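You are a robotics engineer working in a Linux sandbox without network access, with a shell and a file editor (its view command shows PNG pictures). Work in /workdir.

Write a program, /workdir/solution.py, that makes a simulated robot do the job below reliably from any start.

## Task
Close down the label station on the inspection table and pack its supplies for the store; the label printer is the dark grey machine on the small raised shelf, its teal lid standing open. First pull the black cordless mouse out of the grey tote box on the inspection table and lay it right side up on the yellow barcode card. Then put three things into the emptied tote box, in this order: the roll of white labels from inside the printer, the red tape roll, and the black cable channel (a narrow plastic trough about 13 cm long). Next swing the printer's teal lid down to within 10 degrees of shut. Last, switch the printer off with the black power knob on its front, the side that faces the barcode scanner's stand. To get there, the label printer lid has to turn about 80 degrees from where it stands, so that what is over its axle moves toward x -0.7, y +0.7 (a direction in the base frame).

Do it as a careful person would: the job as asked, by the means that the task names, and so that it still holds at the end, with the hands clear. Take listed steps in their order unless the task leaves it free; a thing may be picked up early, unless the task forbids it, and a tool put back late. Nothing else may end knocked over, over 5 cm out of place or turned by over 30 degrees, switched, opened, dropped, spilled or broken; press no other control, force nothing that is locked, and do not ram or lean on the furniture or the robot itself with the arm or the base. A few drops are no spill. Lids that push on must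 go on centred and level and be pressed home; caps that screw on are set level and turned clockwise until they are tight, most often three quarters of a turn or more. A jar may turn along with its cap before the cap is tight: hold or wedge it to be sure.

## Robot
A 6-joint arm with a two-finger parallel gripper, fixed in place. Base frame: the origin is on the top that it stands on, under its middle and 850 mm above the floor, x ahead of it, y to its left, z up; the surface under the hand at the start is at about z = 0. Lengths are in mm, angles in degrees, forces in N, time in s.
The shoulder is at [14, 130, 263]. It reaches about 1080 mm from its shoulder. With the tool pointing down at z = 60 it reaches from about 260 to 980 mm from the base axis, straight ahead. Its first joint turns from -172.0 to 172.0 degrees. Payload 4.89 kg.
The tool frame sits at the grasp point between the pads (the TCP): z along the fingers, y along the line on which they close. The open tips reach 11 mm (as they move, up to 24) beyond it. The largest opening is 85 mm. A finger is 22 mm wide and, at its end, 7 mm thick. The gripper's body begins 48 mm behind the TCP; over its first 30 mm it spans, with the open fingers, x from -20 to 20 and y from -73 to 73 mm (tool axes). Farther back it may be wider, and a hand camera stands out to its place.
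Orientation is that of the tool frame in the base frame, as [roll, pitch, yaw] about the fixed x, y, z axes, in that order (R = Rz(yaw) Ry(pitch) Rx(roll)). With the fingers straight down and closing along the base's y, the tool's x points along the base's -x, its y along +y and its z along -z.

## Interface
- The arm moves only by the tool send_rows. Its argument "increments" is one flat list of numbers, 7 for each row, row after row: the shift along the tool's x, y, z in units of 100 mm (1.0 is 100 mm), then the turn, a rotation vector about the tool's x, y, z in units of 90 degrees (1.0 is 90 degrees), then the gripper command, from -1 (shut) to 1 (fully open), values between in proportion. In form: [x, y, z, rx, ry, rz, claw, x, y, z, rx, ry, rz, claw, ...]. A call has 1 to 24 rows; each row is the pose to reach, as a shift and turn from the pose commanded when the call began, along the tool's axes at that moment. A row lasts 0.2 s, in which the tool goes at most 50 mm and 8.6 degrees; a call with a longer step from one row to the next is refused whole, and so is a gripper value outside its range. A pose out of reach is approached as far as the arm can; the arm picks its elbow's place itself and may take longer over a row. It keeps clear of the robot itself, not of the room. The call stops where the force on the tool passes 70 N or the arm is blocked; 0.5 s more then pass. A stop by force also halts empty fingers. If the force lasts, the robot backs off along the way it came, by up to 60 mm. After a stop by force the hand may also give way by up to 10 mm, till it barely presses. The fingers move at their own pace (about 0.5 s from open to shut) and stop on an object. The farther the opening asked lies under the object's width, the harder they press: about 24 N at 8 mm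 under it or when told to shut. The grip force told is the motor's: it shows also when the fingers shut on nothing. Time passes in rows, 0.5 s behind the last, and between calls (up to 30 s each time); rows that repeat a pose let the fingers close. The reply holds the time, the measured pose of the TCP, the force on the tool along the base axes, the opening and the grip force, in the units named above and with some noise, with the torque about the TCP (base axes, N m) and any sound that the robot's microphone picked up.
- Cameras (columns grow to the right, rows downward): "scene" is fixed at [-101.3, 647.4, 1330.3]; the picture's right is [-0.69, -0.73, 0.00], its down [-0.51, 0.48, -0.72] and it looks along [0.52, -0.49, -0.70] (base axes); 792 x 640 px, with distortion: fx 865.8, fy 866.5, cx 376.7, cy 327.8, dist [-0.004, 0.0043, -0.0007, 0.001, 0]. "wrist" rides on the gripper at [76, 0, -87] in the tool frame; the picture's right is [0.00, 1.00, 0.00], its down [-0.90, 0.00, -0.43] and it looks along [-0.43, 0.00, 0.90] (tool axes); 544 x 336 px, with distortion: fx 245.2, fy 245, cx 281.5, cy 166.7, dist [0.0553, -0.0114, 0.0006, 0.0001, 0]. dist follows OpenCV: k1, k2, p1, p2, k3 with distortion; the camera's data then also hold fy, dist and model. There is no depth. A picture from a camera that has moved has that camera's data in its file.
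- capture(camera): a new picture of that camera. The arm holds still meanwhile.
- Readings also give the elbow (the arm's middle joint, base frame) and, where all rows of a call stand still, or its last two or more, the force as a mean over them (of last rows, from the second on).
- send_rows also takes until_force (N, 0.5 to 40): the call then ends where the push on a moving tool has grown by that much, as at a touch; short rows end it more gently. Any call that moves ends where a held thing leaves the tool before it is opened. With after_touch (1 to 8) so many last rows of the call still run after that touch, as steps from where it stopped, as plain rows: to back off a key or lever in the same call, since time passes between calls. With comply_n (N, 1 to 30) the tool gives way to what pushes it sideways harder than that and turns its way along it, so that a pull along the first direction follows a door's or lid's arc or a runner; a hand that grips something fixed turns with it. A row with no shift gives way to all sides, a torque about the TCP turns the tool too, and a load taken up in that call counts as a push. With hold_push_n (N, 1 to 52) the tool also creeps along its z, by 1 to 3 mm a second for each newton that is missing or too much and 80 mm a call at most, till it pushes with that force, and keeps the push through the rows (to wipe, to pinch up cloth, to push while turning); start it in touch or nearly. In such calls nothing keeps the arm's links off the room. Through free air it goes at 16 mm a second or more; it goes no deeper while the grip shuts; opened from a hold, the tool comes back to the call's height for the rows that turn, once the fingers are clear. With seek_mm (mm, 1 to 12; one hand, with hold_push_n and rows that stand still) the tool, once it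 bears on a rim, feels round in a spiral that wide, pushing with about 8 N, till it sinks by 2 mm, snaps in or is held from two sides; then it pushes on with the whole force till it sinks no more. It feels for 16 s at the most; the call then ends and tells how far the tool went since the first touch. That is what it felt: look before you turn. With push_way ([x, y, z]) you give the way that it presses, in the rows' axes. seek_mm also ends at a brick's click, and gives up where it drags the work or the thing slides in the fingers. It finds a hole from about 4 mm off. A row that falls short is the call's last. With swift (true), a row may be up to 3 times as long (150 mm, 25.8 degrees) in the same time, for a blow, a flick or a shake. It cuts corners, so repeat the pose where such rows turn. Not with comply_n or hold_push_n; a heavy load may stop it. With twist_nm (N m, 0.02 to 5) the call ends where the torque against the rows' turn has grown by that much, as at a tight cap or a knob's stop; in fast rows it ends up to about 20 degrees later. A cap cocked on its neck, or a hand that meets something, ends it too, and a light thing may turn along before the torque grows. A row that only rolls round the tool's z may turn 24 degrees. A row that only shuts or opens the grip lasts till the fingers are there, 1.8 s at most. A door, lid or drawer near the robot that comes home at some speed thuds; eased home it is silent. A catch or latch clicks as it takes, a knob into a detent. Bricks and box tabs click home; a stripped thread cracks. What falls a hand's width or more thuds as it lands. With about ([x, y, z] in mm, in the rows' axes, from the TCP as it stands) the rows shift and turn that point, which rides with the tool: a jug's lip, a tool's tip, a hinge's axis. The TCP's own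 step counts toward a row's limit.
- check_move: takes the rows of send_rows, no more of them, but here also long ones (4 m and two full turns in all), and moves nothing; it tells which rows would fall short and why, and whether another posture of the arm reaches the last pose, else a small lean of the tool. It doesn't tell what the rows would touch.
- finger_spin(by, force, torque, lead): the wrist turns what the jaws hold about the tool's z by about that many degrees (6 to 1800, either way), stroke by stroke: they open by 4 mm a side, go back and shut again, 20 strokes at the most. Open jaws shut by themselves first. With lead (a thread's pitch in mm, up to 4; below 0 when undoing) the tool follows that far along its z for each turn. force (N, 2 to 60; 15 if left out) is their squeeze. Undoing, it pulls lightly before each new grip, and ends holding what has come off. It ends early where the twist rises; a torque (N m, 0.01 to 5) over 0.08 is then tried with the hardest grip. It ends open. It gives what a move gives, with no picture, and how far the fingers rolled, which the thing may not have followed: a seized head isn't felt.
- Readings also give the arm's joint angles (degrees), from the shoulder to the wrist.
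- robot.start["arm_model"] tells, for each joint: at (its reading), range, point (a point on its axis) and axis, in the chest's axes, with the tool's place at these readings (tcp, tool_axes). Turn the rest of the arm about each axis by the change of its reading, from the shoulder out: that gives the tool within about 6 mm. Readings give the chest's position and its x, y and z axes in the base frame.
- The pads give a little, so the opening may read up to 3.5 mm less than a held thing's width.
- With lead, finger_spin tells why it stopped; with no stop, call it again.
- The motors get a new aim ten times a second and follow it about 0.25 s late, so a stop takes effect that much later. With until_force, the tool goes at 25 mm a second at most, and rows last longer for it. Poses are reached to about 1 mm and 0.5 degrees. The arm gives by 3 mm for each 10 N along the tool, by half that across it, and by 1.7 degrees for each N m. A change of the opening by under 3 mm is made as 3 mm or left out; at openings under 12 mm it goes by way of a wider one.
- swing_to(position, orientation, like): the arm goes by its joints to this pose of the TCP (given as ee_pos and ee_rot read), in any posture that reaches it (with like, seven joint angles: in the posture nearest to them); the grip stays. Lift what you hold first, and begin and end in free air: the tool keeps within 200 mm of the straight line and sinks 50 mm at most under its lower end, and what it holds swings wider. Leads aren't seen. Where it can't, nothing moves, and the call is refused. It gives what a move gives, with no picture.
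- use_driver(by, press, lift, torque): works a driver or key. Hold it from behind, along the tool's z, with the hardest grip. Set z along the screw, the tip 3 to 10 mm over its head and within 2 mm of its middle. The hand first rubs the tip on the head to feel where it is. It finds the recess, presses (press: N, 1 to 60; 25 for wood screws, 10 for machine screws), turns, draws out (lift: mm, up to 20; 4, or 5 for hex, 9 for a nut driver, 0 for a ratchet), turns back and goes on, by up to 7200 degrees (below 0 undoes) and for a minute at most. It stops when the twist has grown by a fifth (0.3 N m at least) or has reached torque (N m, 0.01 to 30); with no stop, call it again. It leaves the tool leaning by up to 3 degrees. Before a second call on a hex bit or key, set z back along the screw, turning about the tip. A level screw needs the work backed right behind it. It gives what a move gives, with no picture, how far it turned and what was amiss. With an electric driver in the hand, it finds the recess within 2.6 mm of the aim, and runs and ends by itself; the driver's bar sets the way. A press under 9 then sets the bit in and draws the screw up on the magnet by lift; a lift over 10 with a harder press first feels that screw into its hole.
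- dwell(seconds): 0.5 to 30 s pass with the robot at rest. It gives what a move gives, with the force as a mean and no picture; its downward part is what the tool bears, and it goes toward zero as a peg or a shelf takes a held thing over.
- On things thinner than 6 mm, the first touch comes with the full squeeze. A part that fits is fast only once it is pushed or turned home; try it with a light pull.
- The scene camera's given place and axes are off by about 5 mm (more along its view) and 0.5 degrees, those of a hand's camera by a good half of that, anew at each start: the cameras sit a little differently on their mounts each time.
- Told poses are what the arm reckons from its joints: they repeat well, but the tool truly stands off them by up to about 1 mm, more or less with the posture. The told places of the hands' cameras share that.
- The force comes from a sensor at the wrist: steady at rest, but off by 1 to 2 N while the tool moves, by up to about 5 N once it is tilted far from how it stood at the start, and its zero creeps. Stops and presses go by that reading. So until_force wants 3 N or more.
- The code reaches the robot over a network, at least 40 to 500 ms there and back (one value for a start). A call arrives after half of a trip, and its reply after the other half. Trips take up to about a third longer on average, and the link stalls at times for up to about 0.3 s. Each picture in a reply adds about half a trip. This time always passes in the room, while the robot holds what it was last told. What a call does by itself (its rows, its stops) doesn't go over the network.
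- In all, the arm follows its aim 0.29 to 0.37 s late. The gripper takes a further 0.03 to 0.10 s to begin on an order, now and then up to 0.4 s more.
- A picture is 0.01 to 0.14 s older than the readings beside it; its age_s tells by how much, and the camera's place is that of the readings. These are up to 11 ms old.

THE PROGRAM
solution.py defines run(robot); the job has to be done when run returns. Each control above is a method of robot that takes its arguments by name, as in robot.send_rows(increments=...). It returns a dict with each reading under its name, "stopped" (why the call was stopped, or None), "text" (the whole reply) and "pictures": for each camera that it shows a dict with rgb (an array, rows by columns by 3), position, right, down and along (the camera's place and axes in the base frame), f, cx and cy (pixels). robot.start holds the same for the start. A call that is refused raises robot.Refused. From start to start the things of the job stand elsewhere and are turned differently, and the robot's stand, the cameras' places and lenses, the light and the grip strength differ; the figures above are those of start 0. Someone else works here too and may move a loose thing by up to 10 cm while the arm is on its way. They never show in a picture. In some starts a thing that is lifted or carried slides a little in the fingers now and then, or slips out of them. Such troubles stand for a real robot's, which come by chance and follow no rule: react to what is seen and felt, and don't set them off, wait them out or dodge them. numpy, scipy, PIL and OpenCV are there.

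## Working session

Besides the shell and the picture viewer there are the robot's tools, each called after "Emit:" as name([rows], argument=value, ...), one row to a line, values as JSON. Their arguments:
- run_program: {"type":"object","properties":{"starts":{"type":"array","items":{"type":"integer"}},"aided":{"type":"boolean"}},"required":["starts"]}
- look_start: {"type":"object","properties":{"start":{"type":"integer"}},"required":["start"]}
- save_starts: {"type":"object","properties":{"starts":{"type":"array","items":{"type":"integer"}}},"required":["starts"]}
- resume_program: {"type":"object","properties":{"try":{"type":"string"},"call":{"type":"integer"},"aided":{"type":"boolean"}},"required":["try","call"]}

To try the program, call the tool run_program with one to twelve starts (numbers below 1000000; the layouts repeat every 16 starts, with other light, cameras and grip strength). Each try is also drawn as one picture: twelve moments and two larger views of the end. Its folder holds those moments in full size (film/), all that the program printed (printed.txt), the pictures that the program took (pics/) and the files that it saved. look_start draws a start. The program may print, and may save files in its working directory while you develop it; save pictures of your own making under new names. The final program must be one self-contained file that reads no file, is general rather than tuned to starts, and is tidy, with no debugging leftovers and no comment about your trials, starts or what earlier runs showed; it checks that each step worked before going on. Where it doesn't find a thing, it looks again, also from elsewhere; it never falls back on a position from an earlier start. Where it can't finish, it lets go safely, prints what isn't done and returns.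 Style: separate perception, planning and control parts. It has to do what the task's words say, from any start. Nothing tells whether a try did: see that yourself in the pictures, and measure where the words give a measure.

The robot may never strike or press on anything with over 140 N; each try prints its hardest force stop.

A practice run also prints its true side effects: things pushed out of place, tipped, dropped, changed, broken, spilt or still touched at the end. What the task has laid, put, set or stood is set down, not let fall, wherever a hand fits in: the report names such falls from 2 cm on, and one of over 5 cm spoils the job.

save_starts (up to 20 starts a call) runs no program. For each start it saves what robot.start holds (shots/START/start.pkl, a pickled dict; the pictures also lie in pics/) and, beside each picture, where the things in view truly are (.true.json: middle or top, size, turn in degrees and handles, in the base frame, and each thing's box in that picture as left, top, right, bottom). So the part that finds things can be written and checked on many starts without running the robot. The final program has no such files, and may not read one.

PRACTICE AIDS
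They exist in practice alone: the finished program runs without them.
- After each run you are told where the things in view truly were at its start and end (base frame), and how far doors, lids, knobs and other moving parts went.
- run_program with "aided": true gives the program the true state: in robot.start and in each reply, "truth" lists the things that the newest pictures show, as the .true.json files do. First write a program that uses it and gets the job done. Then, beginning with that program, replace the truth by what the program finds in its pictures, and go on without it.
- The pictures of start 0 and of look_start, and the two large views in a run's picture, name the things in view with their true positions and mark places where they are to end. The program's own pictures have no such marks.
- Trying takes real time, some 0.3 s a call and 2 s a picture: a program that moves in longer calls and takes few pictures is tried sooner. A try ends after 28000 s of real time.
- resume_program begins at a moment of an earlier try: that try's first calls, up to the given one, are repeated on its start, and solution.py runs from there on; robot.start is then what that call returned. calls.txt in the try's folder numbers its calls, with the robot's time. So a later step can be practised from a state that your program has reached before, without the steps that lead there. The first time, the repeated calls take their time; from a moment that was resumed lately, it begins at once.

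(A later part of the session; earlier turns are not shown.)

```bash
cd /workdir && cat parts/a_*.py parts/b_see.py
```

```text
"""Closes down the label station: the mouse onto its card, the supplies into the tote, the printer shut and off.

Perception fits edge models of the things to the cameras' pictures. Planning chooses views, grips and free paths for
a model of the arm among blocks. Control runs the steps, and looks after each whether it worked.
"""
from collections import namedtuple
from itertools import islice, product

import cv2
import numpy as np
from scipy import ndimage, spatial
from scipy.spatial.transform import Rotation

# ======================================================================================
# Geometry (lengths in mm, angles in degrees, poses as 4 x 4 matrices in the base frame)
# ======================================================================================

EX, EY, EZ = np.eye(3)


def unit(v):
    v = np.asarray(v, float)
    return v / np.linalg.norm(v, axis=-1, keepdims=True)


def turn(axis, degrees):
    return Rotation.from_rotvec(unit(axis) * np.radians(degrees)).as_matrix()


def pose(position, rotation=np.eye(3)):
    t = np.eye(4)
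    t[:3, :3], t[:3, 3] = rotation, position
    return t


def stacked(positions, rotations):
    poses = np.tile(np.eye(4), (len(positions), 1, 1))
    poses[:, :3, :3], poses[:, :3, 3] = rotations.as_matrix(), positions
    return poses


def upright(position, yaw):
    return pose(position, turn(EZ, yaw))


def yaw_of(t):
    return np.degrees(np.arctan2(t[1, 0], t[0, 0]))


def is_level(t):
    return t[2, 2] > 0.99


def levelled(t):
    return t if is_level(t) else upright(t[:3, 3] * (1, 1, 0), yaw_of(t))


def place(t, points):
    return np.asarray(points, float) @ t[:3, :3].T + t[:3, 3]


def inverse(t):
    return pose(-t[:3, :3].T @ t[:3, 3], t[:3, :3].T)


def shifted(t, offset):
    return pose(t[:3, 3] + offset, t[:3, :3])


def backed(t, distance):
    """The tool pose drawn back along its own fingers."""
    return shifted(t, -distance * t[:3, 2])


def swung(point, axis, degrees):
    """The motion that turns things about a line."""
    r = turn(axis, degrees)
    return pose(point - r @ point, r)


def tool_pose(position, pointing, closing):
    z = unit(pointing)
    y = unit(closing - z * np.dot(closing, z))
    return pose(position, np.column_stack([np.cross(y, z), y, z]))


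def separation(a, b):
    """Distance and angle between two poses."""
    cosine = (np.trace(a[:3, :3].T @ b[:3, :3]) - 1) / 2
    return np.linalg.norm(a[:3, 3] - b[:3, 3]), np.degrees(np.arccos(np.clip(cosine, -1, 1)))


def nearest(poses, t):
    return int(np.argmin([np.add(*separation(t, other)) for other in poses]))


def partway(a, b, share):
    vector = Rotation.from_matrix(a[:3, :3].T @ b[:3, :3]).as_rotvec()
    rotation = a[:3, :3] @ Rotation.from_rotvec(share * vector).as_matrix()
    return pose(a[:3, 3] + share * (b[:3, 3] - a[:3, 3]), rotation)


def line(a, b, step=20.0, step_turn=5.0):
    """Poses on the straight way from a (left out) to b."""
    distance, angle = separation(a, b)
    n = max(1, int(np.ceil(max(distance / step, angle / step_turn))))
    return [partway(a, b, k / n) for k in range(1, n + 1)]


def polyline(poses, step=20.0, step_turn=5.0):
    return [t for a, b in zip(poses, poses[1:]) for t in line(a, b, step, step_turn)]


def wrap(angle, period=360.0):
    return (angle + period / 2) % period - period / 2


# ======================================================================================
# Perception: pictures, edge models, and fitting the one to the other
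# ======================================================================================

class Camera:
    """A lens at a place: where points fall in its picture, and which of them the robot or a block hides."""

    COARSE = 4

    def __init__(self, data, where, robot_balls):
        self.pose = where
        self.focal, self.centre = np.array([data["f"], data.get("fy", data["f"])]), np.array([data["cx"], data["cy"]])
        self.dist = np.array(data.get("dist", np.zeros(5)), float)
        self.size = np.array(data["rgb"].shape[1::-1])
        columns, rows = np.meshgrid(*[np.arange(0, n + self.COARSE, self.COARSE) for n in self.size])
        self.grid = self.rays(np.stack([columns, rows], axis=-1))
        self.depth = self.robot_depth = self._ball_depth(robot_balls)

    @staticmethod
    def told_pose(data):
        axes = np.column_stack([data["right"], data["down"], data["along"]])
        return pose(data["position"], Rotation.from_matrix(axes).as_matrix())

    @property
    def eye(self):
        return self.pose[:3, 3]

    def rays(self, pixels):
        flat = ((np.asarray(pixels, float) - self.centre) / self.focal).reshape(-1, 1, 2)
        flat = cv2.undistortPoints(flat, np.eye(3), self.dist)[:, 0]
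        return unit(np.c_[flat, np.ones(len(flat))] @ self.pose[:3, :3].T).reshape(np.shape(pixels)[:-1] + (3,))

    def project(self, points):
        local = (points - self.eye) @ self.pose[:3, :3]
        x, y = (np.clip(local[..., k] / np.maximum(local[..., 2], 1e-3), -1.8, 1.8) for k in (0, 1))
        k1, k2, p1, p2, k3 = self.dist
        r2 = x * x + y * y
        gain = 1 + r2 * (k1 + r2 * (k2 + r2 * k3))
        bent = [x * gain + 2 * p1 * x * y + p2 * (r2 + 2 * x * x), y * gain + 2 * p2 * x * y + p1 * (r2 + 2 * y * y)]
        return np.stack(bent, axis=-1) * self.focal + self.centre

    def shows(self, points):
        pixels = self.project(points)
        inside = np.all((pixels > 3) & (pixels < self.size - 4), axis=-1)
        cells = np.rint(np.clip(pixels, 0, self.size - 1) / self.COARSE).astype(int)
        return inside & (np.linalg.norm(points - self.eye, axis=-1) < self.depth[cells[..., 1], cells[..., 0]] + 8)

    def screened(self, blocks):
        """From now on, whatever lies behind these blocks counts as hidden."""
        self.depth = np.minimum(self.robot_depth, distance_to_blocks(self.eye, self.grid, blocks))
        return self

    def _ball_depth(self, balls):
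        depth = np.full(self.grid.shape[:2], np.inf)
        for centre, radius in zip(balls[:, :3] - self.eye, balls[:, 3] + 2):
            if np.linalg.norm(centre) > radius + 15:
                along = self.grid @ centre
                met = (along > 0) & (centre @ centre - along ** 2 < radius ** 2)
                depth[met] = np.minimum(depth[met], along[met] - radius)
        return depth


class Picture(Camera):
    """A camera with the colour maps of its picture, balanced on the white table."""

    def __init__(self, data, where, robot_balls):
        super().__init__(data, where, robot_balls)
        rgb = cv2.GaussianBlur(data["rgb"].astype(np.float32), (0, 0), 0.7)
        level = rgb.mean(axis=2)
        r, g, b = np.moveaxis(rgb / np.median(rgb[level >= np.percentile(level, 80)], axis=0), 2, 0)
        self.maps = {"light": np.minimum((r + g + b) / 3, 1.3),
                     "red": np.clip(1.8 * (r - np.maximum(g, b)) / (r + 0.15), 0, 1),
                     "yellow": np.clip(1.8 * (np.minimum(r, g) - b) / (g + 0.2), 0, 1),
                     "teal": np.clip(4.0 * (np.minimum(g, b) - r) / (g + 0.05), 0, 1)}

    def sample(self, colour, points):
        pixels = self.project(points)
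        return ndimage.map_coordinates(self.maps[colour], [pixels[..., 1], pixels[..., 0]], order=1, mode="nearest")


def distance_to_blocks(origin, rays, blocks):
    """How far rays from one point run until they meet a block."""
    columns = rays.reshape(-1, 3).T
    least = np.full(columns.shape[1], np.inf)
    for frame, half, rounding in blocks:
        start, way = place(inverse(frame), origin), frame[:3, :3].T @ columns + 1e-9
        a, b = ((side * (half + rounding) - start)[:, None] / way for side in (-1, 1))
        near, far = np.minimum(a, b).max(axis=0), np.maximum(a, b).min(axis=0)
        least = np.where((near < far) & (near > 0), np.minimum(least, near), least)
    return least.reshape(rays.shape[:-1])


def rectangle(length, width, chamfer=0.0):
    x, y, c = length / 2, width / 2, chamfer
    corners = [(x, c - y), (x, y - c), (x - c, y), (c - x, y), (-x, y - c), (-x, c - y), (c - x, -y), (x - c, -y)]
    return np.array(corners if chamfer else corners[::2], float)


def circle(radius, corners=16):
    angles = 2 * np.pi * np.arange(corners) / corners
    return radius * np.column_stack([np.cos(angles), np.sin(angles)])


class Edges:
    """Points on the edges of a model, each with the normals of the two faces that meet there.

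    A point of a mark is seen while its first face is; any other only where it lies on the silhouette.
    Its sign is 1 where the inside is higher in the colour map than the outside, and -1 where it is lower.
    """

    def __init__(self, rows):
        self.rows = np.array(rows, float).reshape(-1, 11)
        self.point, self.first, self.second = self.rows[:, 0:3], self.rows[:, 3:6], self.rows[:, 6:9]
        self.is_mark, self.sign = self.rows[:, 9] > 0, self.rows[:, 10]

    def __add__(self, other):
        return Edges(np.vstack([self.rows, other.rows]))

    def moved(self, t):
        turned = [normal @ t[:3, :3].T for normal in (self.first, self.second)]
        return Edges(np.column_stack([place(t, self.point), *turned, self.rows[:, 9:]]))

    def thinned(self, count):
        return Edges(self.rows[np.unique(np.linspace(0, len(self.rows) - 1, count).astype(int))])

    @staticmethod
    def _round(corners, step):
        for a, b in zip(corners, np.roll(corners, -1, axis=0)):
            n = max(1, round(np.linalg.norm(b - a) / step))
            for s in (np.arange(n) + 0.5) / n:
                yield a + s * (b - a), np.cross(unit([*(b - a), 0]), EZ)

    @classmethod
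    def mark(cls, corners, height, sign, step=5.0):
        """The border of a level patch."""
        return cls([[*p, height, *EZ, *out, 1, sign] for p, out in cls._round(corners, step)])

    @classmethod
    def collars(cls, corners, low, high, sign, step=6.0):
        """The two borders of a band round an upright prism."""
        return cls([[*p, z, *out, *face, 1, sign]
                    for z, face in ((low, -EZ), (high, EZ)) for p, out in cls._round(corners, step)])

    @classmethod
    def rims(cls, corners, low, high, sign, step=6.0):
        """The edges round the two ends of an upright prism."""
        return cls([[*p, z, *face, *out, 0, sign]
                    for z, face in ((low, -EZ), (high, EZ)) for p, out in cls._round(corners, step)])

    @classmethod
    def flanks(cls, corners, low, high, sign, step=6.0):
        """The upright edges of a prism."""
        sides = np.array([out for _, out in cls._round(corners, np.inf)])
        return cls([[*p, z, *a, *b, 0, sign] for z in np.arange(low + step, high - step / 2, step)
                    for p, a, b in zip(corners, np.roll(sides, 1, axis=0), sides)])

    @classmethod
    def prism(cls, *shape):
        return cls.rims(*shape) + cls.flanks(*shape)

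    @classmethod
    def hull(cls, layers, sign, step=6.0):
        """The edges of the convex solid round level outlines, each given with its height."""
        solid, rows = spatial.ConvexHull([(*p, height) for corners, height in layers for p in corners]), []
        for face, k in np.ndindex(solid.neighbors.shape):
            first, second = solid.equations[[face, solid.neighbors[face, k]], :3]
            a, b = solid.points[np.delete(solid.simplices[face], k)]
            if face < solid.neighbors[face, k] and first @ second < 0.999:
                n = max(1, round(np.linalg.norm(b - a) / step))
                rows += [[*(a + s * (b - a)), *first, *second, 0, sign] for s in (np.arange(n) + 0.5) / n]
        return cls(rows)

    def tapered(self, slope):
        """The same box with its walls drawn in toward its foot."""
        rows = self.rows.copy()
        rows[:, :2] -= slope * (self.point[:, 2].max() - self.point[:, 2:]) * (self.first + self.second)[:, :2]
        rows[:, [5, 8]] -= slope * (rows[:, [5, 8]] == 0)
        return Edges(rows)

    def seen_from(self, eye, poses):
        """For each pose: the points, the way across each edge to its higher side, and which points are edges."""
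        rotations = poses[:, :3, :3].transpose(0, 2, 1)
        points = self.point @ rotations + poses[:, None, :3, 3]
        view = unit((eye - poses[:, None, :3, 3]) @ poses[:, :3, :3] - self.point)
        a, b = np.sum(view * self.first, axis=-1), np.sum(view * self.second, axis=-1)
        outward = unit((a[..., None] * self.second - b[..., None] * self.first) * np.sign(a)[..., None] + 1e-9)
        return points, -self.sign[:, None] * outward @ rotations, np.where(self.is_mark, a > 0.2, a * b < 0)


def step_strength(colour, high, low):
    return np.clip((high - low) / (high + (0.08 if colour == "light" else 0.3)) / 0.45, -1, 1)


def all_round(values, across, counted):
    """A mean over the edge points in which the side of the model that agrees least weighs half."""
    sides = (unit(across[..., :2] + 1e-9) @ circle(1, 8).T > 0.8) & counted[..., None]
    counts = sides.sum(axis=-2)
    means = np.sum(values[..., None] * sides, axis=-2) / np.maximum(counts, 1)
    mean = np.sum(values * counted, axis=-1) / np.maximum(counted.sum(axis=-1), 1)
    return (mean + np.minimum(np.where(counts >= 2, means, 1).min(axis=-1), mean)) / 2


def contrast(picture, edges, colour, poses, reach):
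    """For each pose: how well the picture shows the model's edges, from 0 to 1, with a leeway of reach."""
    scores = []
    for batch in np.array_split(poses, 1 + len(poses) // 1000):
        points, across, active = edges.seen_from(picture.eye, batch)
        shown = active & picture.shows(points)
        strength = np.zeros(shown.shape)
        sides = (picture.sample(colour, points[shown] + s * across[shown]) for s in (reach, -reach))
        strength[shown] = step_strength(colour, *sides)
        share = shown.sum(axis=1) / np.maximum(active.sum(axis=1), 1)
        scores.append(all_round(strength, across, shown) * np.minimum(share / 0.8, 1))
    return np.concatenate(scores)


Matches = namedtuple("Matches", "point across offset strength pixel share")


def match_edges(picture, edges, colour, where, reach):
    """Looks across each visible edge of a model, up to reach mm, for the step in the picture that belongs to it."""
    points, across, active = (v[0] for v in edges.seen_from(picture.eye, where[None]))
    shown = active & picture.shows(points)
    points, across = points[shown], across[shown]
    pixel = np.linalg.norm(points - picture.eye, axis=1) / picture.focal[0]
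    spacing = np.maximum(pixel / 2, reach / 16)
    offsets = np.arange(-24, 25) * spacing[:, None]
    profile = picture.sample(colour, points[:, None] + offsets[..., None] * across[:, None])
    slope = np.gradient(profile, axis=1)
    limit = np.maximum(reach, 2.5 * pixel)[:, None]
    nearness = (1 - (offsets / limit) ** 2 / 2) * (np.abs(offsets) <= limit)
    k = 4 + np.argmax((slope * nearness)[:, 4:-4], axis=1)
    n = np.arange(len(k))
    before, peak, after = slope[n, k - 1], slope[n, k], slope[n, k + 1]
    between = np.clip((after - before) / np.maximum(2 * (2 * peak - before - after), 1e-6), -0.5, 0.5)
    strength = np.maximum(step_strength(colour, profile[n, k + 4], profile[n, k - 4]), 0)
    share = shown.sum() / max(active.sum(), 1)
    return Matches(points, across, offsets[n, k] + between * spacing, strength, pixel, share)


def support(matches):
    """How far the picture bears out a model's visible edges, from 0 to 1."""
    if len(matches.point) < 8:
        return 0.0
    leeway = 1.3 + 1.2 * matches.pixel + 0.008 * np.linalg.norm(np.ptp(matches.point, axis=0))
    good = np.minimum(2.5 * matches.strength, 1) * (np.abs(matches.offset) < leeway)
    return float(all_round(good, matches.across, np.ones(len(good), bool)))


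def adjust(pictures, edges, colour, where, reaches=(10, 6, 3, 2), mount_spread=None, level=True):
    """Slides and turns a model until it lies on its edges in all the pictures; unless level, it may tilt and rise too.

    With mount_spread (mm, degrees), the camera's place on its mount is fitted as well, and the pictures are
    corrected by it. Returns the model's pose and that correction.
    """
    mount, total, fixed = np.eye(4), np.zeros(12), 1e-6
    shift_spread, turn_spread = mount_spread or (fixed, fixed)
    model_spread = (300, 300, fixed, fixed, fixed, 2) if level else (30, 30, 30, 0.5, 0.5, 0.5)
    spread = np.r_[model_spread, [shift_spread] * 3, [np.radians(turn_spread)] * 3]
    for reach in reaches:
        found = [match_edges(picture, edges, colour, where, reach) for picture in pictures]
        slopes = np.vstack([np.c_[m.across, np.cross(m.point - where[:3, 3], m.across),
                                  -m.across @ p.pose[:3, :3], -np.cross(m.point - p.eye, m.across) @ p.pose[:3, :3]]
                            for m, p in zip(found, pictures)])
        offsets, weights, pixels = np.hstack([[m.offset, m.strength, m.pixel] for m in found])
        step = np.zeros(12)
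        for _ in range(6):
            w = weights / pixels ** 2 / (1 + ((offsets - slopes @ step) / np.maximum(pixels, reach / 4)) ** 2)
            step = np.linalg.solve((slopes.T * w) @ slopes + np.diag(spread ** -2.0),
                                   (slopes.T * w) @ offsets - total / spread ** 2)
        total += step
        where = pose(where[:3, 3] + step[:3], Rotation.from_rotvec(step[3:6]).as_matrix() @ where[:3, :3])
        if mount_spread:
            change = pose(step[6:9], Rotation.from_rotvec(step[9:]).as_matrix())
            mount = mount @ change
            for picture in pictures:
                picture.pose = picture.pose @ change
    return where, mount
```

```bash
cd /workdir && cat parts/b_z*.py
```

```text
# ======================================================================================
# Perception: how the things look, and finding them
# ======================================================================================

# How a thing looks in one way of resting, with the origin under its middle and x along its length:
#   edges, colour   its edges and the colour map they show in
#   band            the range of that map on the thing
#   core            the side and height of a square over its middle, and the least share of it within the band
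#   period          the turn about z after which it looks the same (0: any)
#   sure            the quality that puts a sighting beyond doubt
#   solid           whether the band reaches all its edges
#   test            a further test that a sighting has to pass
Look = namedtuple("Look", "edges colour band core period sure solid test", defaults=(0.75, True, None))
Sighting = namedtuple("Sighting", "pose look quality share")

ON_SIDE = pose((0, 0, 0), np.column_stack([EX, EZ, -EY]))
FRONT = pose((0, 0, 0), np.column_stack([-EY, EZ, -EX]))


def lacks_wheel(picture, mouse):
    """Whether both ends of the mouse are in view, and neither has the bright wheel in its dark slot."""
    spots = np.array([(x, y, 33) for x in (-30, 30) for y in range(-8, 9)])
    probes = place(mouse, spots[:, None, None] + [[(x, y, 0) for x in (-4, 0, 4)] for y in (0, -5.5, 5.5)])
    wheel, left, right = picture.sample("light", probes).mean(axis=2).T
    return picture.shows(probes).all() and step_strength("light", wheel, np.maximum(left, right)).max() < 0.3


def has_plain_face(picture, roll):
    """Whether a mid grey lies all round the hub of a roll that stands on end."""
    probes = place(roll, [(*p, 60) for radius in (18, 25, 32) for p in circle(radius)])
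    greys = picture.sample("light", probes[picture.shows(probes)])
    return len(greys) > 30 and np.mean((greys > 0.28) & (greys < 0.66)) > 0.95


TOTE_RIM = 100
TOTE_OPEN = Look(Edges.prism(rectangle(300, 200), 0, 97.5, -1, 14).tapered(0.077)
                 + Edges.mark(rectangle(276.4, 176.6), TOTE_RIM, -1, 14),
                 "light", (0.08, 0.8), (190, 60, 0.55), 180, 0.5, False)
CARD_FLAT = Look(Edges.mark(rectangle(99.6, 64.6), 1, 1), "yellow", (0.4, 2), (60, 1, 0.25), 180, 0.65, False)

MOUSE_UPRIGHT = Look(Edges.prism(rectangle(109.2, 59.2, 9), 6, 18, -1), "light", (-1, 0.42), (48, 20, 0.8), 180,
                     test=lambda picture, where: not lacks_wheel(picture, where))
MOUSE_UPTURNED = MOUSE_UPRIGHT._replace(edges=MOUSE_UPRIGHT.edges.moved(pose(10 * EZ)), test=lacks_wheel)
MOUSE_LAYERS = [(rectangle(92, 42), 0), *[(rectangle(109.2, 59.2, 9), z) for z in (9, 17)], (rectangle(96, 46), 31)]
MOUSE_TUMBLED = MOUSE_UPRIGHT._replace(edges=Edges.hull(MOUSE_LAYERS, -1), test=None)

TAPE_FLAT = Look(Edges.prism(circle(33.7), 1, 19, 1) + Edges.mark(circle(20.7), 19, -1),
                 "red", (0.4, 2), (66, 11, 0.35), 0, 0.75, False)
TAPE_ON_EDGE = Look(Edges.prism(circle(33.7), -9, 9, 1).moved(shifted(ON_SIDE, 34 * EZ)),
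                    "red", (0.4, 2), (36, 45, 0.35), 180)

CHANNEL_FLAT = Look(Edges.prism(rectangle(129, 25.3), 2, 16, -1), "light", (-1, 0.35), (18, 14, 0.7), 180)
CHANNEL_UPTURNED = CHANNEL_FLAT._replace(edges=CHANNEL_FLAT.edges.moved(pose(8 * EZ)))
CHANNEL_ON_SIDE = Look(Edges.prism(rectangle(129, 14), 6.5, 32.5, -1), "light", (-1, 0.35), (12, 22, 0.7), 180, 0.8)

ROLL_AXLE = shifted(ON_SIDE, 38.5 * EZ)
ROLL_COLLARS = Edges.collars(circle(38.4, 24), -27.5, 27.5, 1).moved(ROLL_AXLE)
ROLL_FLANGE = Edges.mark(circle(38.5), 30, -1).moved(ROLL_AXLE)
ROLL_LYING = Look(Edges.prism(circle(38), -27, 27, 1).moved(ROLL_AXLE), "light", (0.5, 2), (40, 46, 0.8), 180, 0.6)
ROLL_IN_SHADE = ROLL_LYING._replace(band=(0.22, 2), sure=0.38)
ROLL_FLANKS = Edges.flanks(circle(38), -27, 27, 1).moved(ROLL_AXLE)
ROLL_NEAR_FLANK = Edges(ROLL_FLANKS.rows[ROLL_FLANKS.point[:, 0] < 0])
ROLL_FROM_FRONT = ROLL_IN_SHADE._replace(edges=ROLL_COLLARS + ROLL_NEAR_FLANK, sure=0.55)
ROLL_ON_WHITE = Look(ROLL_COLLARS + ROLL_FLANGE + ROLL_FLANGE.moved(upright((0, 0, 0), 180)),
                     "light", (0.7, 2), (36, 60, 0.85), 180, 0.9, False)
ROLL_HUB = Look(Edges.mark(circle(12), 60, -1), "light", (-1, 0.3), (12, 60, 0.7), 0, 0.85, test=has_plain_face)
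ROLL_ON_END = Look(Edges.mark(circle(38.5), 60, -1) + ROLL_HUB.edges, "light", (-1, 0.65), (48, 60, 0.6), 0, 0.8, False)

# The printer's frame lies on the table under the roll's cradle, x from its front to its back.
PANEL = (Edges.mark(rectangle(47.7, 47.8) + (70, 244), 150.1, 1)
         + Edges.mark(rectangle(91, 24.8) + (-30.2, 330.3), 153.2, 1)
         + Edges.prism(circle(17.9, 12) + (-50.2, 255.2), 150, 154.4, 1, 10)).moved(FRONT)
HOOD = Edges.prism(rectangle(156, 276) + (78, 0), -108, 0, 1, 12)
LAMP, KNOB, HINGE = np.array([-154, 50, 255]), np.array([-163, -70, 240]), np.array([78, 0, 395])
CRADLE = pose((0, 0, 285.5))
KNOB_ON, KNOB_OFF, LID_OPEN = 45, -45, 85


def lid_frame(angle):
    """In the printer's frame: x along the lid from its hinge, z out of its top."""
    return pose(HINGE, turn(EY, angle) @ turn(EZ, 180))


def knob_pointer(angle):
    return turn(EX, angle) @ EZ


def spread_out(poses, apart):
    """Yields those of the poses that lie some way from the ones yielded before."""
    chosen = []
    for t in poses:
        if all(np.linalg.norm(t[:3, 3] - other[:3, 3]) > apart for other in chosen):
            chosen.append(t)
            yield t


def in_band(look, values):
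    return (values > look.band[0]) & (values < look.band[1])


def sighting(picture, look, guess, reaches=(10, 6, 3, 2)):
    fitted, _ = adjust([picture], look.edges, look.colour, guess, reaches)
    matches = match_edges(picture, look.edges, look.colour, fitted, 6 if look is TOTE_OPEN else 4)
    quality = support(matches)
    if quality and look.solid:
        inward = look.edges.sign[0] * (2 + 1.5 * matches.pixel[:, None]) * matches.across
        quality *= np.mean(in_band(look, picture.sample(look.colour, matches.point + inward)))
    if quality and look.test and not look.test(picture, fitted):
        quality = 0.0
    return Sighting(fitted, look, quality, matches.share)


def likelihood(s):
    return s.quality * min(1, s.share / 0.7)


def is_sure(s, picture, least_share):
    return s.quality >= s.look.sure and s.share > least_share and np.linalg.norm(s.pose[:3, 3] - picture.eye) < 560


def level_grid(half, step, height=0.0):
    xs, ys = np.meshgrid(*[np.arange(-h, h + 1, step) for h in half])
    return np.stack([xs, ys, np.full(xs.shape, height)], axis=-1)


def search(picture, look, middle, half, guesses=()):
    """Sightings of a thing that rests within a level rectangle, the likeliest first."""
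    step, yaw_step = (9.0, 5) if look is TOTE_OPEN else (6.0, 10)
    side, height, least_fill = look.core
    spots = place(middle, level_grid(half, step))
    probes = spots + height * EZ
    shown, value = picture.shows(probes), picture.sample(look.colour, probes)
    filled, seen = (ndimage.uniform_filter(mask.astype(float), round(side / step), mode="constant")
                    for mask in (shown & in_band(look, value), shown))
    seeds = spots[filled > least_fill * np.maximum(seen, 0.3)]
    if len(seeds):
        yaws = yaw_of(middle) + np.arange(0, max(look.period, 1), yaw_step)
        poses = np.repeat([upright((0, 0, 0), yaw) for yaw in yaws], len(seeds), axis=0)
        poses[:, :3, 3] = np.tile(seeds, (len(yaws), 1))
        scores = contrast(picture, look.edges.thinned(80), look.colour, poses, 1.1 * step)
        guesses = [*guesses, *islice(spread_out(poses[np.argsort(-scores)[:400]], 20), 5)]
    return sorted((sighting(picture, look, t) for t in guesses), key=likelihood, reverse=True)


def search_tumbled(pictures, look, middle):
    """The sightings of a thing in any attitude near a point, one in each of its pictures from several sides.

    Poses are drawn at random where all the pictures show the thing's colour, and the best are varied round by round.
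    """
    spots = np.array([level_grid((220, 220), 5, height) for height in range(10, 120, 5)]) + middle * (1, 1, 0)
    shown = np.array([picture.shows(spots) for picture in pictures])
    coloured = np.array([in_band(look, picture.sample(look.colour, spots)) for picture in pictures])
    seeds = spots[ndimage.binary_erosion((shown.sum(axis=0) >= 2) & np.all(coloured | ~shown, axis=0))]
    if not len(seeds):
        return []
    random, centre = np.random.default_rng(0), pose(look.edges.point.mean(axis=0))
    edges = look.edges.moved(inverse(centre))
    poses = stacked(random.choice(seeds, 5000), Rotation.random(5000, random))
    for spread in (10, 8, 6, 4.5, 3.5, 2.5):
        sunk = np.maximum(-(poses[:, 2, :3] @ edges.point.T).min(axis=1) - poses[:, 2, 3], 0)
        scores = sum(contrast(picture, edges.thinned(120), look.colour, poses, 1 + spread) for picture in pictures)
        best = poses[np.argsort(0.03 * sunk - scores)[:75]]
        shifts, turns = spread * random.standard_normal((2, 1500, 3))
        poses = np.repeat(best, 20, axis=0) @ stacked(0.6 * shifts, Rotation.from_rotvec(1.2 * turns, degrees=True))
    fits = [adjust(pictures, edges, look.colour, t, (6, 4, 3, 2), level=False)[0] @ inverse(centre) for t in best[:12]]
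    return max(([sighting(picture, look, t, ()) for picture in pictures] for t in fits),
               key=lambda sightings: sum(map(likelihood, sightings)))


def find_printer(picture):
    """The pose of the printer's frame, from its lit lamp and the marks round it, and how sure that is."""
    glow = (picture.maps["red"] > 0.12) & (picture.maps["light"] > 0.55)
    labels, count = ndimage.label(ndimage.binary_opening(glow, iterations=2))
    poses = []
    for row, column in ndimage.center_of_mass(glow, labels, range(1, count + 1)):
        ray = picture.rays([column, row])
        if ray[2] < -0.1:
            lamp = picture.eye + ray * (LAMP[2] - picture.eye[2]) / ray[2]
            bearing = np.degrees(np.arctan2(ray[1], ray[0]))
            poses += [upright(lamp, bearing + yaw) @ pose(-LAMP) for yaw in range(-66, 67, 3)]
    if not poses:
        return None, 0.0
    poses = np.array(poses)
    guess = poses[np.argmax(contrast(picture, PANEL, "light", poses, 7))]
    fitted, _ = adjust([picture], PANEL, "light", guess)
    return fitted, contrast(picture, PANEL, "light", fitted[None], 6)[0]


def find_roll_in_printer(picture, printer):
    """The pose of the label roll on the printer's deck, or wedged aslant between the cradle's cheeks; or None."""
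    cradled = [printer @ CRADLE @ pose((x, -5 * side, 38.5 + 14 * abs(side)), turn(EX, 50 * side)) @ pose(-38.5 * EZ)
               for side in (0, 1, -1) for x in range(-40, 61, 6)]
    found = [sighting(picture, ROLL_FROM_FRONT, guess, (6, 4, 3, 2)) for guess in cradled]
    found += search(picture, ROLL_IN_SHADE, printer @ CRADLE, (60, 102))
    found = [s for s in found if is_sure(s, picture, 0.6) and place(inverse(printer), s.pose[:3, 3])[0] < 68]
    return max(found, key=lambda s: s.quality - s.look.sure).pose if found else None


def find_lid_angle(picture, printer):
    """How far the lid stands open, and how sure that is."""
    angles = np.arange(-2, 100)
    scores = contrast(picture, HOOD, "teal", np.array([printer @ lid_frame(a) for a in angles]), 5)
    return angles[np.argmax(ndimage.uniform_filter1d(scores, 3))], scores.max()


def find_knob_angle(picture, printer):
    """Where the white dot on the knob points, and how sure that is."""
    angles = np.arange(KNOB_OFF - 15, KNOB_ON + 16, 3)
    dots = np.array([KNOB + 7.5 * knob_pointer(a) - 14 * EX for a in angles])
    rings = dots[:, None] + place(FRONT, np.c_[circle(4, 8), np.zeros(8)])
    dot, ring = (picture.sample("light", place(printer, points)) for points in (dots, rings))
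    scores = dot - np.sort(ring, axis=1)[:, -2]
    return angles[np.argmax(scores)], scores.max()


def lamp_is_lit(picture, printer):
    """None where the lamp isn't in view."""
    points = place(printer, LAMP + place(FRONT, np.c_[circle(8, 8), np.zeros(8)]))
    return bool(np.median(picture.sample("light", points)) > 0.55) if picture.shows(points).all() else None


def stray_yellow(picture, card, step=2.0):
    """The area round a card's supposed place, but outside it, that is as yellow as the card."""
    grid = level_grid((130, 130), step)
    points = place(card, grid)
    yellow = picture.shows(points) & in_band(CARD_FLAT, picture.sample("yellow", points))
    return np.sum(yellow & np.any(np.abs(grid[..., :2]) > (58, 40), axis=-1)) * step ** 2


def find_clutter(picture, middle, half=150, step=3.0):
    """Points of the table round middle that dark or red things lie on."""
    points = level_grid((half, half), step, 8.0) + middle * (1, 1, 0)
    taken = picture.shows(points) & ((picture.sample("light", points) < 0.42) | (picture.sample("red", points) > 0.6))
    return points[::2, ::2][ndimage.binary_opening(taken, np.ones((3, 3)))[::2, ::2]]


def find_newcomer(pictures, totes, look, step=2.0):
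    """Where something of a look's colour came into the tote between two like pictures, clear of its rim; or None."""
    grid = level_grid((148, 98), step, TOTE_RIM)
    points = [place(tote, grid) for tote in totes]
    old, new = (picture.sample(look.colour, p) for picture, p in zip(pictures, points))
    changed = step_strength(look.colour, *(new, old)[::int(look.edges.sign[0])]) > 0.6
    changed &= pictures[0].shows(points[0]) & pictures[1].shows(points[1]) & in_band(look, new)
    changed = ndimage.binary_opening(changed, np.ones((3, 3)))
    on_rim = np.any(np.abs(grid[..., :2]) > (140, 90), axis=-1)
    if changed.sum() * step ** 2 < 250 or (changed & on_rim).sum() * step ** 2 > 60:
        return None
    ray = points[1][changed].mean(axis=0) - pictures[1].eye
    return pictures[1].eye + ray * (25 - pictures[1].eye[2]) / ray[2]
```

```bash
cd /workdir && sed -n 1,370p parts/d_plan.py
```

```text
# ======================================================================================
# Planning: the station's shape, views, grips, and the moves at the printer
# ======================================================================================

def station_blocks(printer):
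    """The fixed furniture, in the frame of the printer that is part of it."""
    monitor = [((-205, 47, 502), (-181, 600, 818)), ((-185, 120, 540), (-145, 460, 770))]
    gantry = [((-153, 162, 0), (-107, 208, 1300)), ((-153, -1500, 897), (-107, 208, 1300))]
    shelf = [((-227, -177, 174), (87, 167, 201)), ((-211, -160, 145), (71, 167, 180))]
    machine = [((-151, -138, 200), (79, 138, 286)), ((-151, -138, 280), (-79, 138, 381), 12),
               ((-165, -106, 299), (-150, -74, 331))]
    cradle = [((-50, 37, 280), (50, 44, 325)), ((-50, -44, 280), (50, -37, 325))]
    parts_bin = [((-30, -30, 0), (195, 150, 130))]
    clamp = [((-262, -525, 0), (-216, -478, 23)), ((-272, -521, 0), (-206, -492, 5)),
             ((-259, -474, 0), (-221, -455, 60)), ((-225, -474, 0), (-200, -455, 36))]
    scanner = [block(printer @ upright((-452, 50, 0), -125), (-70, -42, 105), (64, 42, 278)),
               block(printer, (-485, 10, 0), (-375, 120, 20))]
    return [block(printer, *box) for box in monitor + gantry + shelf + machine + cradle + parts_bin + clamp] + scanner


def lid_blocks(printer, angle, handle=True):
    boxes = [((-6, -141, -5), (157, 141, 3)), ((147, -141, -107), (157, 141, 3)),
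             ((-3, -141, -107), (157, -133, 3)), ((-3, 133, -107), (157, 141, 3))]
    return [block(printer @ lid_frame(angle), *box) for box in boxes + [((150, -54, -29), (199, 54, -14))] * handle]


def tote_blocks(tote):
    walls = [((-151, -101, 0), (151, -88, 100)), ((-151, 88, 0), (151, 101, 100)),
             ((-151, -101, 0), (-138, 101, 100)), ((138, -101, 0), (151, 101, 100))]
    return [block(tote, *wall) for wall in walls]


TOTE_FLOOR, TOTE_INSIDE = 4.0, np.array([138.0, 88.0])
TABLE_MIDDLE, TABLE_HALF = np.array([-90.0, -400.0, 0.0]), np.array([540.0, 580.0])
SURVEY_SPOTS = [(150, -230, 0), (-60, -500, 0), (-20, -220, 0), (290, -130, 0), (220, -480, 0), (-260, -600, 0),
                (0, -760, 0), (-330, -90, 0), (-480, -280, 0), (-90, -60, 0), (280, -760, 0)]
PANEL_EYES = [((-400, -230, 450), 50), ((-340, -30, 390), 20), ((-290, -220, 320), 20), ((-320, -80, 340), 20),
              ((-380, -130, 420), 20), ((-330, -270, 400), 20)]
LID_EYES = [(-30, -410, 500), (-120, -380, 560), (40, -400, 420)]
KNOB_EYES = [(-320, -70, 290), (-330, -110, 320), (-300, -40, 310)]
NO_CLUTTER = np.zeros((0, 3))

# A thing in one way of resting: its size, its width between the fingers, the places along it where it can be taken,
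# how high over its foot the finger tips then are (None for a wheel, which is taken by its faces at any angle), how far
# it stands out beyond its edges, how deep the finger tips sink in to slide it (None if they mustn't), and the edges of
# its whole body, if its look has only some of them.
Shape = namedtuple("Shape", "look size width offsets tip_height margin dip body", defaults=(None,) * 6)
MOUSE = Shape(MOUSE_UPRIGHT, (110, 60, 34), 60, (0, -12, 12), 4, 1.5, 0)
MOUSE_ON_BACK = MOUSE._replace(look=MOUSE_UPTURNED, offsets=(-32, 32), tip_height=8, margin=8)
ROLL = Shape(ROLL_LYING, (77, 60, 77), 60, (0,), None, 3)
TAPE = Shape(TAPE_FLAT, (68, 68, 19), 68, (0,), 3, 1, 17)
CHANNEL = Shape(CHANNEL_FLAT, (130, 39, 24), 26, (-21, 21), 3, 6, 22)
TOTE = Shape(TOTE_OPEN, (300, 200, 100))
CARD = Shape(CARD_FLAT, (100, 65, 1))
ROLL_STANDING = Shape(ROLL_ON_END, (77, 77, 60), 77, (0,), 32, 1, body=Edges.rims(circle(38.5), 2, 60, 1))
FALLEN_ROLL = [ROLL._replace(look=ROLL_ON_WHITE), ROLL_STANDING, ROLL_STANDING._replace(look=ROLL_HUB)]
FALLEN_TAPE = [Shape(TAPE_ON_EDGE, (68, 19, 68), 19, (0,), None, 1)]
FALLEN_CHANNEL = [CHANNEL._replace(look=CHANNEL_UPTURNED, dip=0),
                  Shape(CHANNEL_ON_SIDE, (130, 24, 39), 14, (-21, 21), 8, 6, 0)]

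Grip = namedtuple("Grip", "tool tilt cost")
Landing = namedtuple("Landing", "cost index tool hover")
Pick = namedtuple("Pick", "grip landing awkward")
DOWN = np.diag([-1.0, 1.0, -1.0])
HOVER = 135.0
AXLE_BEYOND_TCP = 32.0


def shape_block(shape, where, grown=0.0):
    half = np.array(shape.size) / 2 + grown
    return block(where @ pose(shape.size[2] / 2 * EZ), -half, half, min(shape.size) / 5)


def foot_down(shape, where):
    """The same room taken by a thing, with its top and foot swapped if it lies upside down."""
    return where @ pose(shape.size[2] * EZ, turn(EX, 180)) if where[2, 2] < -0.3 else where


def outline_points(shape, where):
    return place(where, np.c_[rectangle(*shape.size[:2], min(shape.size[:2]) / 5), np.full(8, shape.size[2])])


def load_balls(shape, grip):
    points = (shape.body or shape.look.edges).thinned(48).point
    return np.c_[place(inverse(grip.tool), points), np.full(len(points), shape.margin)]


def opening_for(shape):
    return min(85, max(shape.width + 22, shape.size[1] + 10))


def release_opening(shape):
    return min(85, shape.width + 12)


def is_wheel(shape):
    return shape.tip_height is None


def grips(shape):
    """Tool poses in the thing's frame, with the fingers closing level across it."""
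    found = []
    for yaw in range(0, 360, 180 if shape.look.period else 15):
        for tilt in (0, 10, -10, 20, -20, 32, -32, 45, -45, 58, -58):
            rotation = turn(EZ, yaw) @ turn(EY, tilt) @ DOWN
            z = rotation[:, 2]
            for offset in shape.offsets:
                if is_wheel(shape):
                    tcp = shape.size[2] / 2 * EZ - AXLE_BEYOND_TCP * z
                else:
                    tip = offset * EX + (shape.tip_height + 11 * np.hypot(*z[:2])) * EZ + 8 * z * (1, 1, 0)
                    tcp = tip - tip_reach(shape.width) * z
                found.append(Grip(pose(tcp, rotation), tilt, 0.12 * abs(tilt) + 0.25 * abs(offset)))
    return found


def leant(shape, grip, lean):
    """A grip tipped sideways, for the wrist to pass an obstacle. The thing rolls square to the pads as they shut."""
    pivot = grip.tool[:3, 3] + (tip_reach(shape.width) - 5) * grip.tool[:3, 2]
    rolled = swung(pivot, np.cross(grip.tool[:3, 1], EZ), lean) @ grip.tool
    return shifted(rolled, shape.width / 2 * abs(np.sin(np.radians(lean))) * EZ)


def places_on_card(card):
    """Poses for the mouse with their costs: the nearer to the card's middle and line, the better."""
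    spots = [(x, y, yaw) for x in range(-28, 29, 7) for y in range(-20, 21, 5) for yaw in range(0, 360, 15)]
    poses = np.array([card @ upright((x, y, 1), yaw) for x, y, yaw in spots])
    return poses, np.array([0.02 * x * x + 0.04 * y * y + 8 * abs(np.sin(np.radians(yaw))) for x, y, yaw in spots])


def places_to_turn_over(planner, middle):
    """Poses for an upturned mouse, with their costs: on one end and past upright, so that it tips onto its foot.

    That takes a slanting grip. For any other grip there are level poses, in which the slanting one has room.
    """
    spots = [(x, y, yaw) for x in range(-60, 61, 20) for y in range(-60, 61, 20) for yaw in range(0, 360, 15)]
    level = np.array([middle @ upright((x, y, 0), yaw) for x, y, yaw in spots])
    costs = np.array([0.15 * np.hypot(x, y) for x, y, _ in spots])
    leaning = [level @ pose((40, 0, 56), turn(EY, -118) @ turn(EZ, end)) @ pose((0, 0, -17)) for end in (0, 180)]
    slanting = next(grip for grip in grips(MOUSE_ON_BACK) if grip.tilt == -32)
    room = np.min([planner.clearance(planner.kin.solve(level @ backed(slanting.tool, distance)), landing=True)
                   for distance in (0, HOVER / 2, HOVER)], axis=0)
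    return np.concatenate([*leaning, level]), np.r_[costs, costs, costs + 30 + 4 * tightness(room - 5)]


def places_in_tote(tote, shape, wanted, tape=None):
    """Poses in the tote with their costs: the nearer to the wanted place along it, the better.

    Should there be no room on its floor, the tape, if its pose is given, serves as a shelf.
    """
    yaws = range(0, 360, 90 if is_wheel(shape) else 30)
    spots = [(x, y, yaw) for x in range(-102, 103, 6) for y in range(-50, 51, 10) for yaw in yaws]
    poses = [tote @ upright((x, y, TOTE_FLOOR), yaw) for x, y, yaw in spots]
    costs = [(0.3 if abs(wanted) > 50 else 0.12) * abs(x - wanted) + 0.02 * abs(y) for x, y, _ in spots]
    if tape is not None:
        shelf = shifted(tape, (TAPE.size[2] + shape.margin + 6) * EZ)
        poses += [shelf @ upright((x, y, 0), yaw) for x, y in [(0, 0), *circle(9, 8)] for yaw in range(0, 360, 15)]
    return np.array(poses), np.r_[costs, [20.0] * (len(poses) - len(costs))]


def places_on_table(middle):
    spots = [(x, y, yaw) for x in range(-100, 101, 25) for y in range(-100, 101, 25) for yaw in range(0, 360, 45)]
    return np.array([upright(middle + (x, y, 0), yaw) for x, y, yaw in spots]), np.zeros(len(spots))


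def tightness(clearance):
    return np.where(clearance < 1.5, np.inf, np.maximum(15 - clearance, 0) ** 2 / 10)


def landings(planner, tools, costs, clutter, reference, height=HOVER):
    """Yields the tool poses that can be reached from above, about the cheapest first, each with its hover pose."""
    tips = tools[:, None, :3, 3] + planner.tips[:, :3] @ tools[:, :3, :3].transpose(0, 2, 1)
    room = (room_among(planner.blocks, tips) - planner.tips[:, 3]).min(axis=1)
    q = planner.kin.solve(tools)
    costs = costs + 0.01 * joint_distance(q, reference)
    if len(clutter):
        apart = spatial.cKDTree(clutter[:, :2]).query(tips[..., :2], distance_upper_bound=30)[0] - planner.tips[:, 3]
        costs = costs + np.clip(12 - np.where(tips[..., 2] < 28, apart, 30).min(axis=1), 0, 12) ** 2 / 8
    hovers = np.array([tools, tools])
    hovers[0, :, 2, 3] += height
    hovers[1, :, :3, 3] -= height * np.minimum(tools[:, :3, 2], (1, 1, -0.65))
    usable = ~np.isnan(planner.kin.solve(hovers)[:, 0]).reshape(2, -1)
    usable &= tools[:, 2, 2] < [[-0.93], [0]]
    kept = np.flatnonzero((room > 1.5) & ~np.isnan(q[:, 0]) & usable.any(axis=0))
    kept, bounds, ready = kept[np.argsort(costs[kept] + tightness(room[kept]))], np.zeros(0), []
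    while np.isfinite(bounds).sum() < 60 and len(bounds) < len(kept):
        batch = kept[len(bounds):][:1200]
        bounds = np.r_[bounds, costs[batch] + tightness(planner.clearance(q[batch], landing=True))]
    for bound, k in sorted(zip(bounds, kept))[:120]:
        ready.sort(key=lambda landing: -landing.cost)
        while ready and ready[-1].cost <= bound:
            yield ready.pop()
        if np.isinf(bound):
            break
        options = [(n + tightness(planner.path_clearance([tools[k], *line(tools[k], hover, 8)], landing=True)), hover)
                   for n, hover in enumerate(hovers[:, k]) if usable[n, k] and planner.path_clearance([hover]) > 5]
        cost, hover = min(options, key=lambda option: option[0], default=(np.inf, None))
        if np.isfinite(cost):
            ready.append(Landing(costs[k] + cost, k, tools[k], hover))
    yield from sorted(ready, key=lambda landing: landing.cost)


def touches(shape, where):
    """Poses of the shut hand with its tips' lowest edge just over a thing's top, and their costs."""
    points = place(where, shape.look.edges.point)
    highest = points[points[:, 2] > points[:, 2].max() - 8].mean(axis=0)
    top = where @ pose(shape.size[2] * EZ) if is_level(where) else upright(highest + 4 * EZ, 0)
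    poses, costs = [], []
    for tilt in (0, 12, 24, 34, 42, 48, 54, 60):
        for yaw, spin in product(range(0, 360, 15 if tilt else 360), range(0, 360, 30)):
            rotation = turn(EZ, yaw) @ turn(EY, tilt) @ DOWN @ turn(EZ, spin)
            edge = rotation @ np.r_[(11, 7) * np.clip(-3 * rotation[2, :2], -1, 1), tip_reach(0)]
            for offset in (0, 30, -30, 52, -52) if shape.size[0] > 120 and is_level(where) else (0,):
                poses.append(top @ pose((offset, 0, 6) - edge, rotation))
                costs.append(0.05 * tilt + 0.03 * abs(offset))
    return np.array(poses), np.array(costs)


def freer_places(blocks, shape, where, clutter):
    """Level shifts along which a thing can slide to where the hand has more room over it, the best first."""
    shifts = np.array([np.r_[step, 0] for distance in (30, 55, 80, 105, 135) for step in circle(distance, 24)])
    edges = place(where, shape.look.edges.thinned(32).point)
    swept = edges + np.linspace(0.2, 1, 5)[:, None, None, None] * shifts[:, None]
    column = where[:3, 3] + shifts[:, None] + np.arange(60, 400, 40)[:, None] * EZ
    free = room_among(blocks, swept).min(axis=(0, 2))
    room = room_among(blocks, column).min(axis=1)
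    costs = 0.15 * np.linalg.norm(shifts, axis=1) - np.minimum(room, 85) - 4 * np.minimum(free, 3)
    if len(clutter):
        costs += 25 * (spatial.cKDTree(clutter[:, :2]).query(swept[..., :2])[0].min(axis=(0, 2)) < 6)
    return shifts[np.argsort(costs)[:8]]


def camera_turns(sides):
    """Turns of a camera that put what it faced above the middle of its picture, and to the given sides."""
    return np.array([pose((0, 0, 0), turn(EZ, roll) @ turn(EY, side) @ turn(EX, -up))
                     for roll in range(0, 360, 20) for up in (4, 14, 24) for side in sides])


def eyes_over(target, distance, wanted=(0, 0)):
    """Places to look down on a point from, each with a cost: how far it is off the wanted lean and bearing."""
    angles = [wanted, (0, 0), *product((18, 36, 54), range(0, 360, 45))]
    best, *ways = (turn(EZ, bearing) @ turn(EY, lean) @ EZ for lean, bearing in angles)
    return [(target + distance * way, 12 * np.linalg.norm(way - best)) for way in ways]


def eyes_near(frame, eye, cost_per_mm=0.05):
    shifts = np.array([(0, 0, 0), (0, -30, 0), (0, 0, 30), (-30, 0, 0), (-25, -50, 40)])
    return [(place(frame, eye + shift), cost_per_mm * np.linalg.norm(shift)) for shift in shifts]


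def ranked_views(planner, hand_camera, screens, eyes, points, reference, margin, sides):
    """Tool poses from which the hand camera sees most of the points, the best first."""
    turns, tools, costs, open_rays = camera_turns(sides) @ inverse(hand_camera.pose), [], [], []
    for eye, cost in eyes:
        free = distance_to_blocks(eye, unit(points - eye), screens) > np.linalg.norm(points - eye, axis=1) - 8
        tools += list(tool_pose(eye, points.mean(axis=0) - eye, np.array([0.8, 0.6, 0.01])) @ turns)
        costs += [cost] * len(turns)
        open_rays += [free] * len(turns)
    tools = np.array(tools)
    local = (points - tools[:, None, :3, 3]) @ tools[:, :3, :3]
    seen = (hand_camera.shows(local) & np.array(open_rays)).mean(axis=1)
    border = np.abs(2 * hand_camera.project(local) / hand_camera.size - 1).max(axis=(1, 2))
    q = planner.kin.solve(tools)
    clearance = planner.clearance(q)
    costs = (np.array(costs) + 60 * (1 - seen) + 6 * np.minimum(border, 1) + 0.03 * joint_distance(q, reference)
             + 0.3 * np.maximum(margin + 15 - clearance, 0))
    return [tools[k] for k in np.argsort(costs) if clearance[k] >= margin and seen[k] > 0.3]


# Stations of the tool in the printer's frame: x, y, z, then its lean sideways, its pitch from straight down, its yaw.
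WAY_TO_WINDOW = np.array([(-200, -90, 480, 40, 60, 0), (-85, -20, 470, 40, 52, 0), (-58, 0, 409, 4, 62, 0)], float)


def station_poses(frame, stations):
    flat = np.reshape(stations, (-1, 6))
    poses = stacked(flat[:, :3], Rotation.from_euler("xyz", flat[:, 3:] * (1, -1, 1) + (180, 0, 0), degrees=True))
    return (frame @ poses).reshape(np.shape(stations)[:-1] + (4, 4))


def stations_of(poses):
    angles = Rotation.from_matrix(poses[:, :3, :3]).as_euler("xyz", degrees=True)
    return np.c_[poses[:, :3, 3], wrap(angles - (180, 0, 0)) * (1, -1, 1)]


def way_to_roll(kinematics, blocks, printer, roll):
    """Tool poses from the window between the printer's head and its lid to a grip on the roll, or None.

    Two stations and the grip's angles are varied at random, round after round, toward the widest clearance.
    A roll that is wedged aslant is met halfway; the pads square it up as they shut.
    """
    axle, window = inverse(printer) @ roll @ pose(ROLL.size[2] / 2 * EZ), WAY_TO_WINDOW[-1]
    axle = axle @ upright((0, 0, 0), 180 * (axle[0, 0] < 0))
    slant = np.degrees(np.arcsin(axle[2, 1]))
    axle = axle @ pose((0, 0, 0), turn(EX, -slant / 2)) @ pose(-0.16 * slant * EY)
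    blocks = [b for b in blocks if block_distance(place(printer, window[:3]), b) < 260]
    hand = Planner(kinematics, blocks + [shape_block(ROLL, roll, -3)], opening_for(ROLL))
    rims = Edges.prism(circle(38), -29, 29, 1, 16).moved(shifted(ON_SIDE, AXLE_BEYOND_TCP * EZ)).point

    def ways(choices):
        pointed = station_poses(np.eye(4), np.c_[np.zeros((len(choices), 3)), choices[:, 12:]])
        own = stations_of(pointed @ pose(-AXLE_BEYOND_TCP * EZ))
        near, grip = (stations_of(station_poses(axle, s)) for s in (own + choices[:, 6:12], own))
        corners = [window + 0 * grip, (window + grip) / 2 + choices[:, :6], near, grip]
        stations = [a + s * (b - a) for a, b in zip(corners, corners[1:]) for s in np.arange(1, 6) / 5]
        return station_poses(printer, np.stack(stations, axis=1))

    def clearances(poses):
        points = poses[..., None, :3, 3] + rims @ np.swapaxes(poses[..., :3, :3], -1, -2)
        free = hand.clearance(kinematics.solve(poses)).reshape(poses.shape[:-2])
        return free, room_among(blocks, points).min(axis=-1)

    usual = np.array([7, 0, -2, 0, 3, 0, -3, 0, 12, 0, 6, 0, 0, 30, 0], float)
    scale = np.array([8, 8, 8, 4, 6, 4, 6, 4, 5, 3, 5, 3, 3, 8, 3], float)
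    mean, spread, random = usual, scale, np.random.default_rng(0)
    for _ in range(14):
        choices = mean + spread * random.standard_normal((60, 15))
        free, free_load = clearances(ways(choices))
        costs = (np.logaddexp.reduce(-np.c_[free, free_load + 6] / 2.5, axis=1)
                 + np.square((choices - usual) / scale) @ np.r_[[0.01] * 12, 0.1, 0.01, 0.1])
        best = choices[np.argsort(costs)[:10]]
        mean, spread = best.mean(axis=0), 0.6 * spread + 0.4 * best.std(axis=0)
    way = ways(mean[None])[0]
    free, free_load = clearances(way)
    return list(way) if free.min() > 0 and free_load.min() > min(free_load[-1], 0) - 4 else None


LID_HANDLE = np.array([191.5, 0, -21.4])
LID_PULLED = 25
HANDLE_OPENING, KNOB_OPENING = 40, 28


def way_of_handle(kinematics, printer, start):
    """Lid angles from start down, and for each the tool with its fingers on either side of the handle bar."""
    angles = np.linspace(start, LID_PULLED, 2 + int((start - LID_PULLED) / 2))

    def grip(angle, lean):
        pointing = turn(EY, -np.interp(angle, (25, 40, 60, 85), (60, 52, 42, 32))) @ -EZ
        square = tool_pose(place(lid_frame(angle), LID_HANDLE), pointing, np.cross(EY, pointing))
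        return printer @ backed(square @ pose((0, 0, 0), turn(EY, -lean)), 10)

    def clearance(angle, lean):
        blocks = station_blocks(printer) + lid_blocks(printer, angle, handle=False)
        return Planner(kinematics, blocks, HANDLE_OPENING).path_clearance([grip(angle, lean)])

    best = max((25, 32, 18, 40), key=lambda lean: min(8, *(clearance(angle, lean) for angle in angles[::3])))
    return angles, [grip(angle, best) for angle in angles]


def way_of_push(kinematics, printer, start):
    """Lid angles from over start to past shut, and for each the tool with its shut finger tips on the lid's top."""
    angles = np.linspace(start + 4, -4, 23)
    spots = [place(lid_frame(angle), (125, 70, 0)) for angle in angles]
    ways = [[printer @ backed(tool_pose(spot, (0.3, 0.15, -1), turn(EZ, yaw) @ EY), tip_reach(0)) for spot in spots]
            for yaw in (0, 45, -45, 180)]
    planner = Planner(kinematics, station_blocks(printer), 0)
    return angles, max(ways, key=lambda way: min(planner.path_clearance(way), 25))


def way_of_knob(kinematics, blocks, printer, start):
    """Tool poses in the printer's frame that turn the knob off, tilted in its blade's plane to pass over the shelf."""
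    def grip(angle, tilt):
        blade = knob_pointer(angle)
        pointing = np.cos(np.radians(tilt)) * EX - np.sin(np.radians(tilt)) * blade
        upper_corner = 23.5 * pointing + 11 * np.cross(pointing, np.cross(blade, EX))
        return tool_pose(KNOB + 2 * blade - upper_corner, pointing, np.cross(blade, EX))

    angles = np.linspace(start, KNOB_OFF, 2 + int(abs(start - KNOB_OFF) / 4))
    ways = np.array([[grip(angle, tilt) for angle in angles] for tilt in (38, 42, 34, 46)])
    planner = Planner(kinematics, blocks, KNOB_OPENING)
    return max(ways, key=lambda way: min(planner.path_clearance([printer @ backed(t, 6) for t in way]), 6))
```

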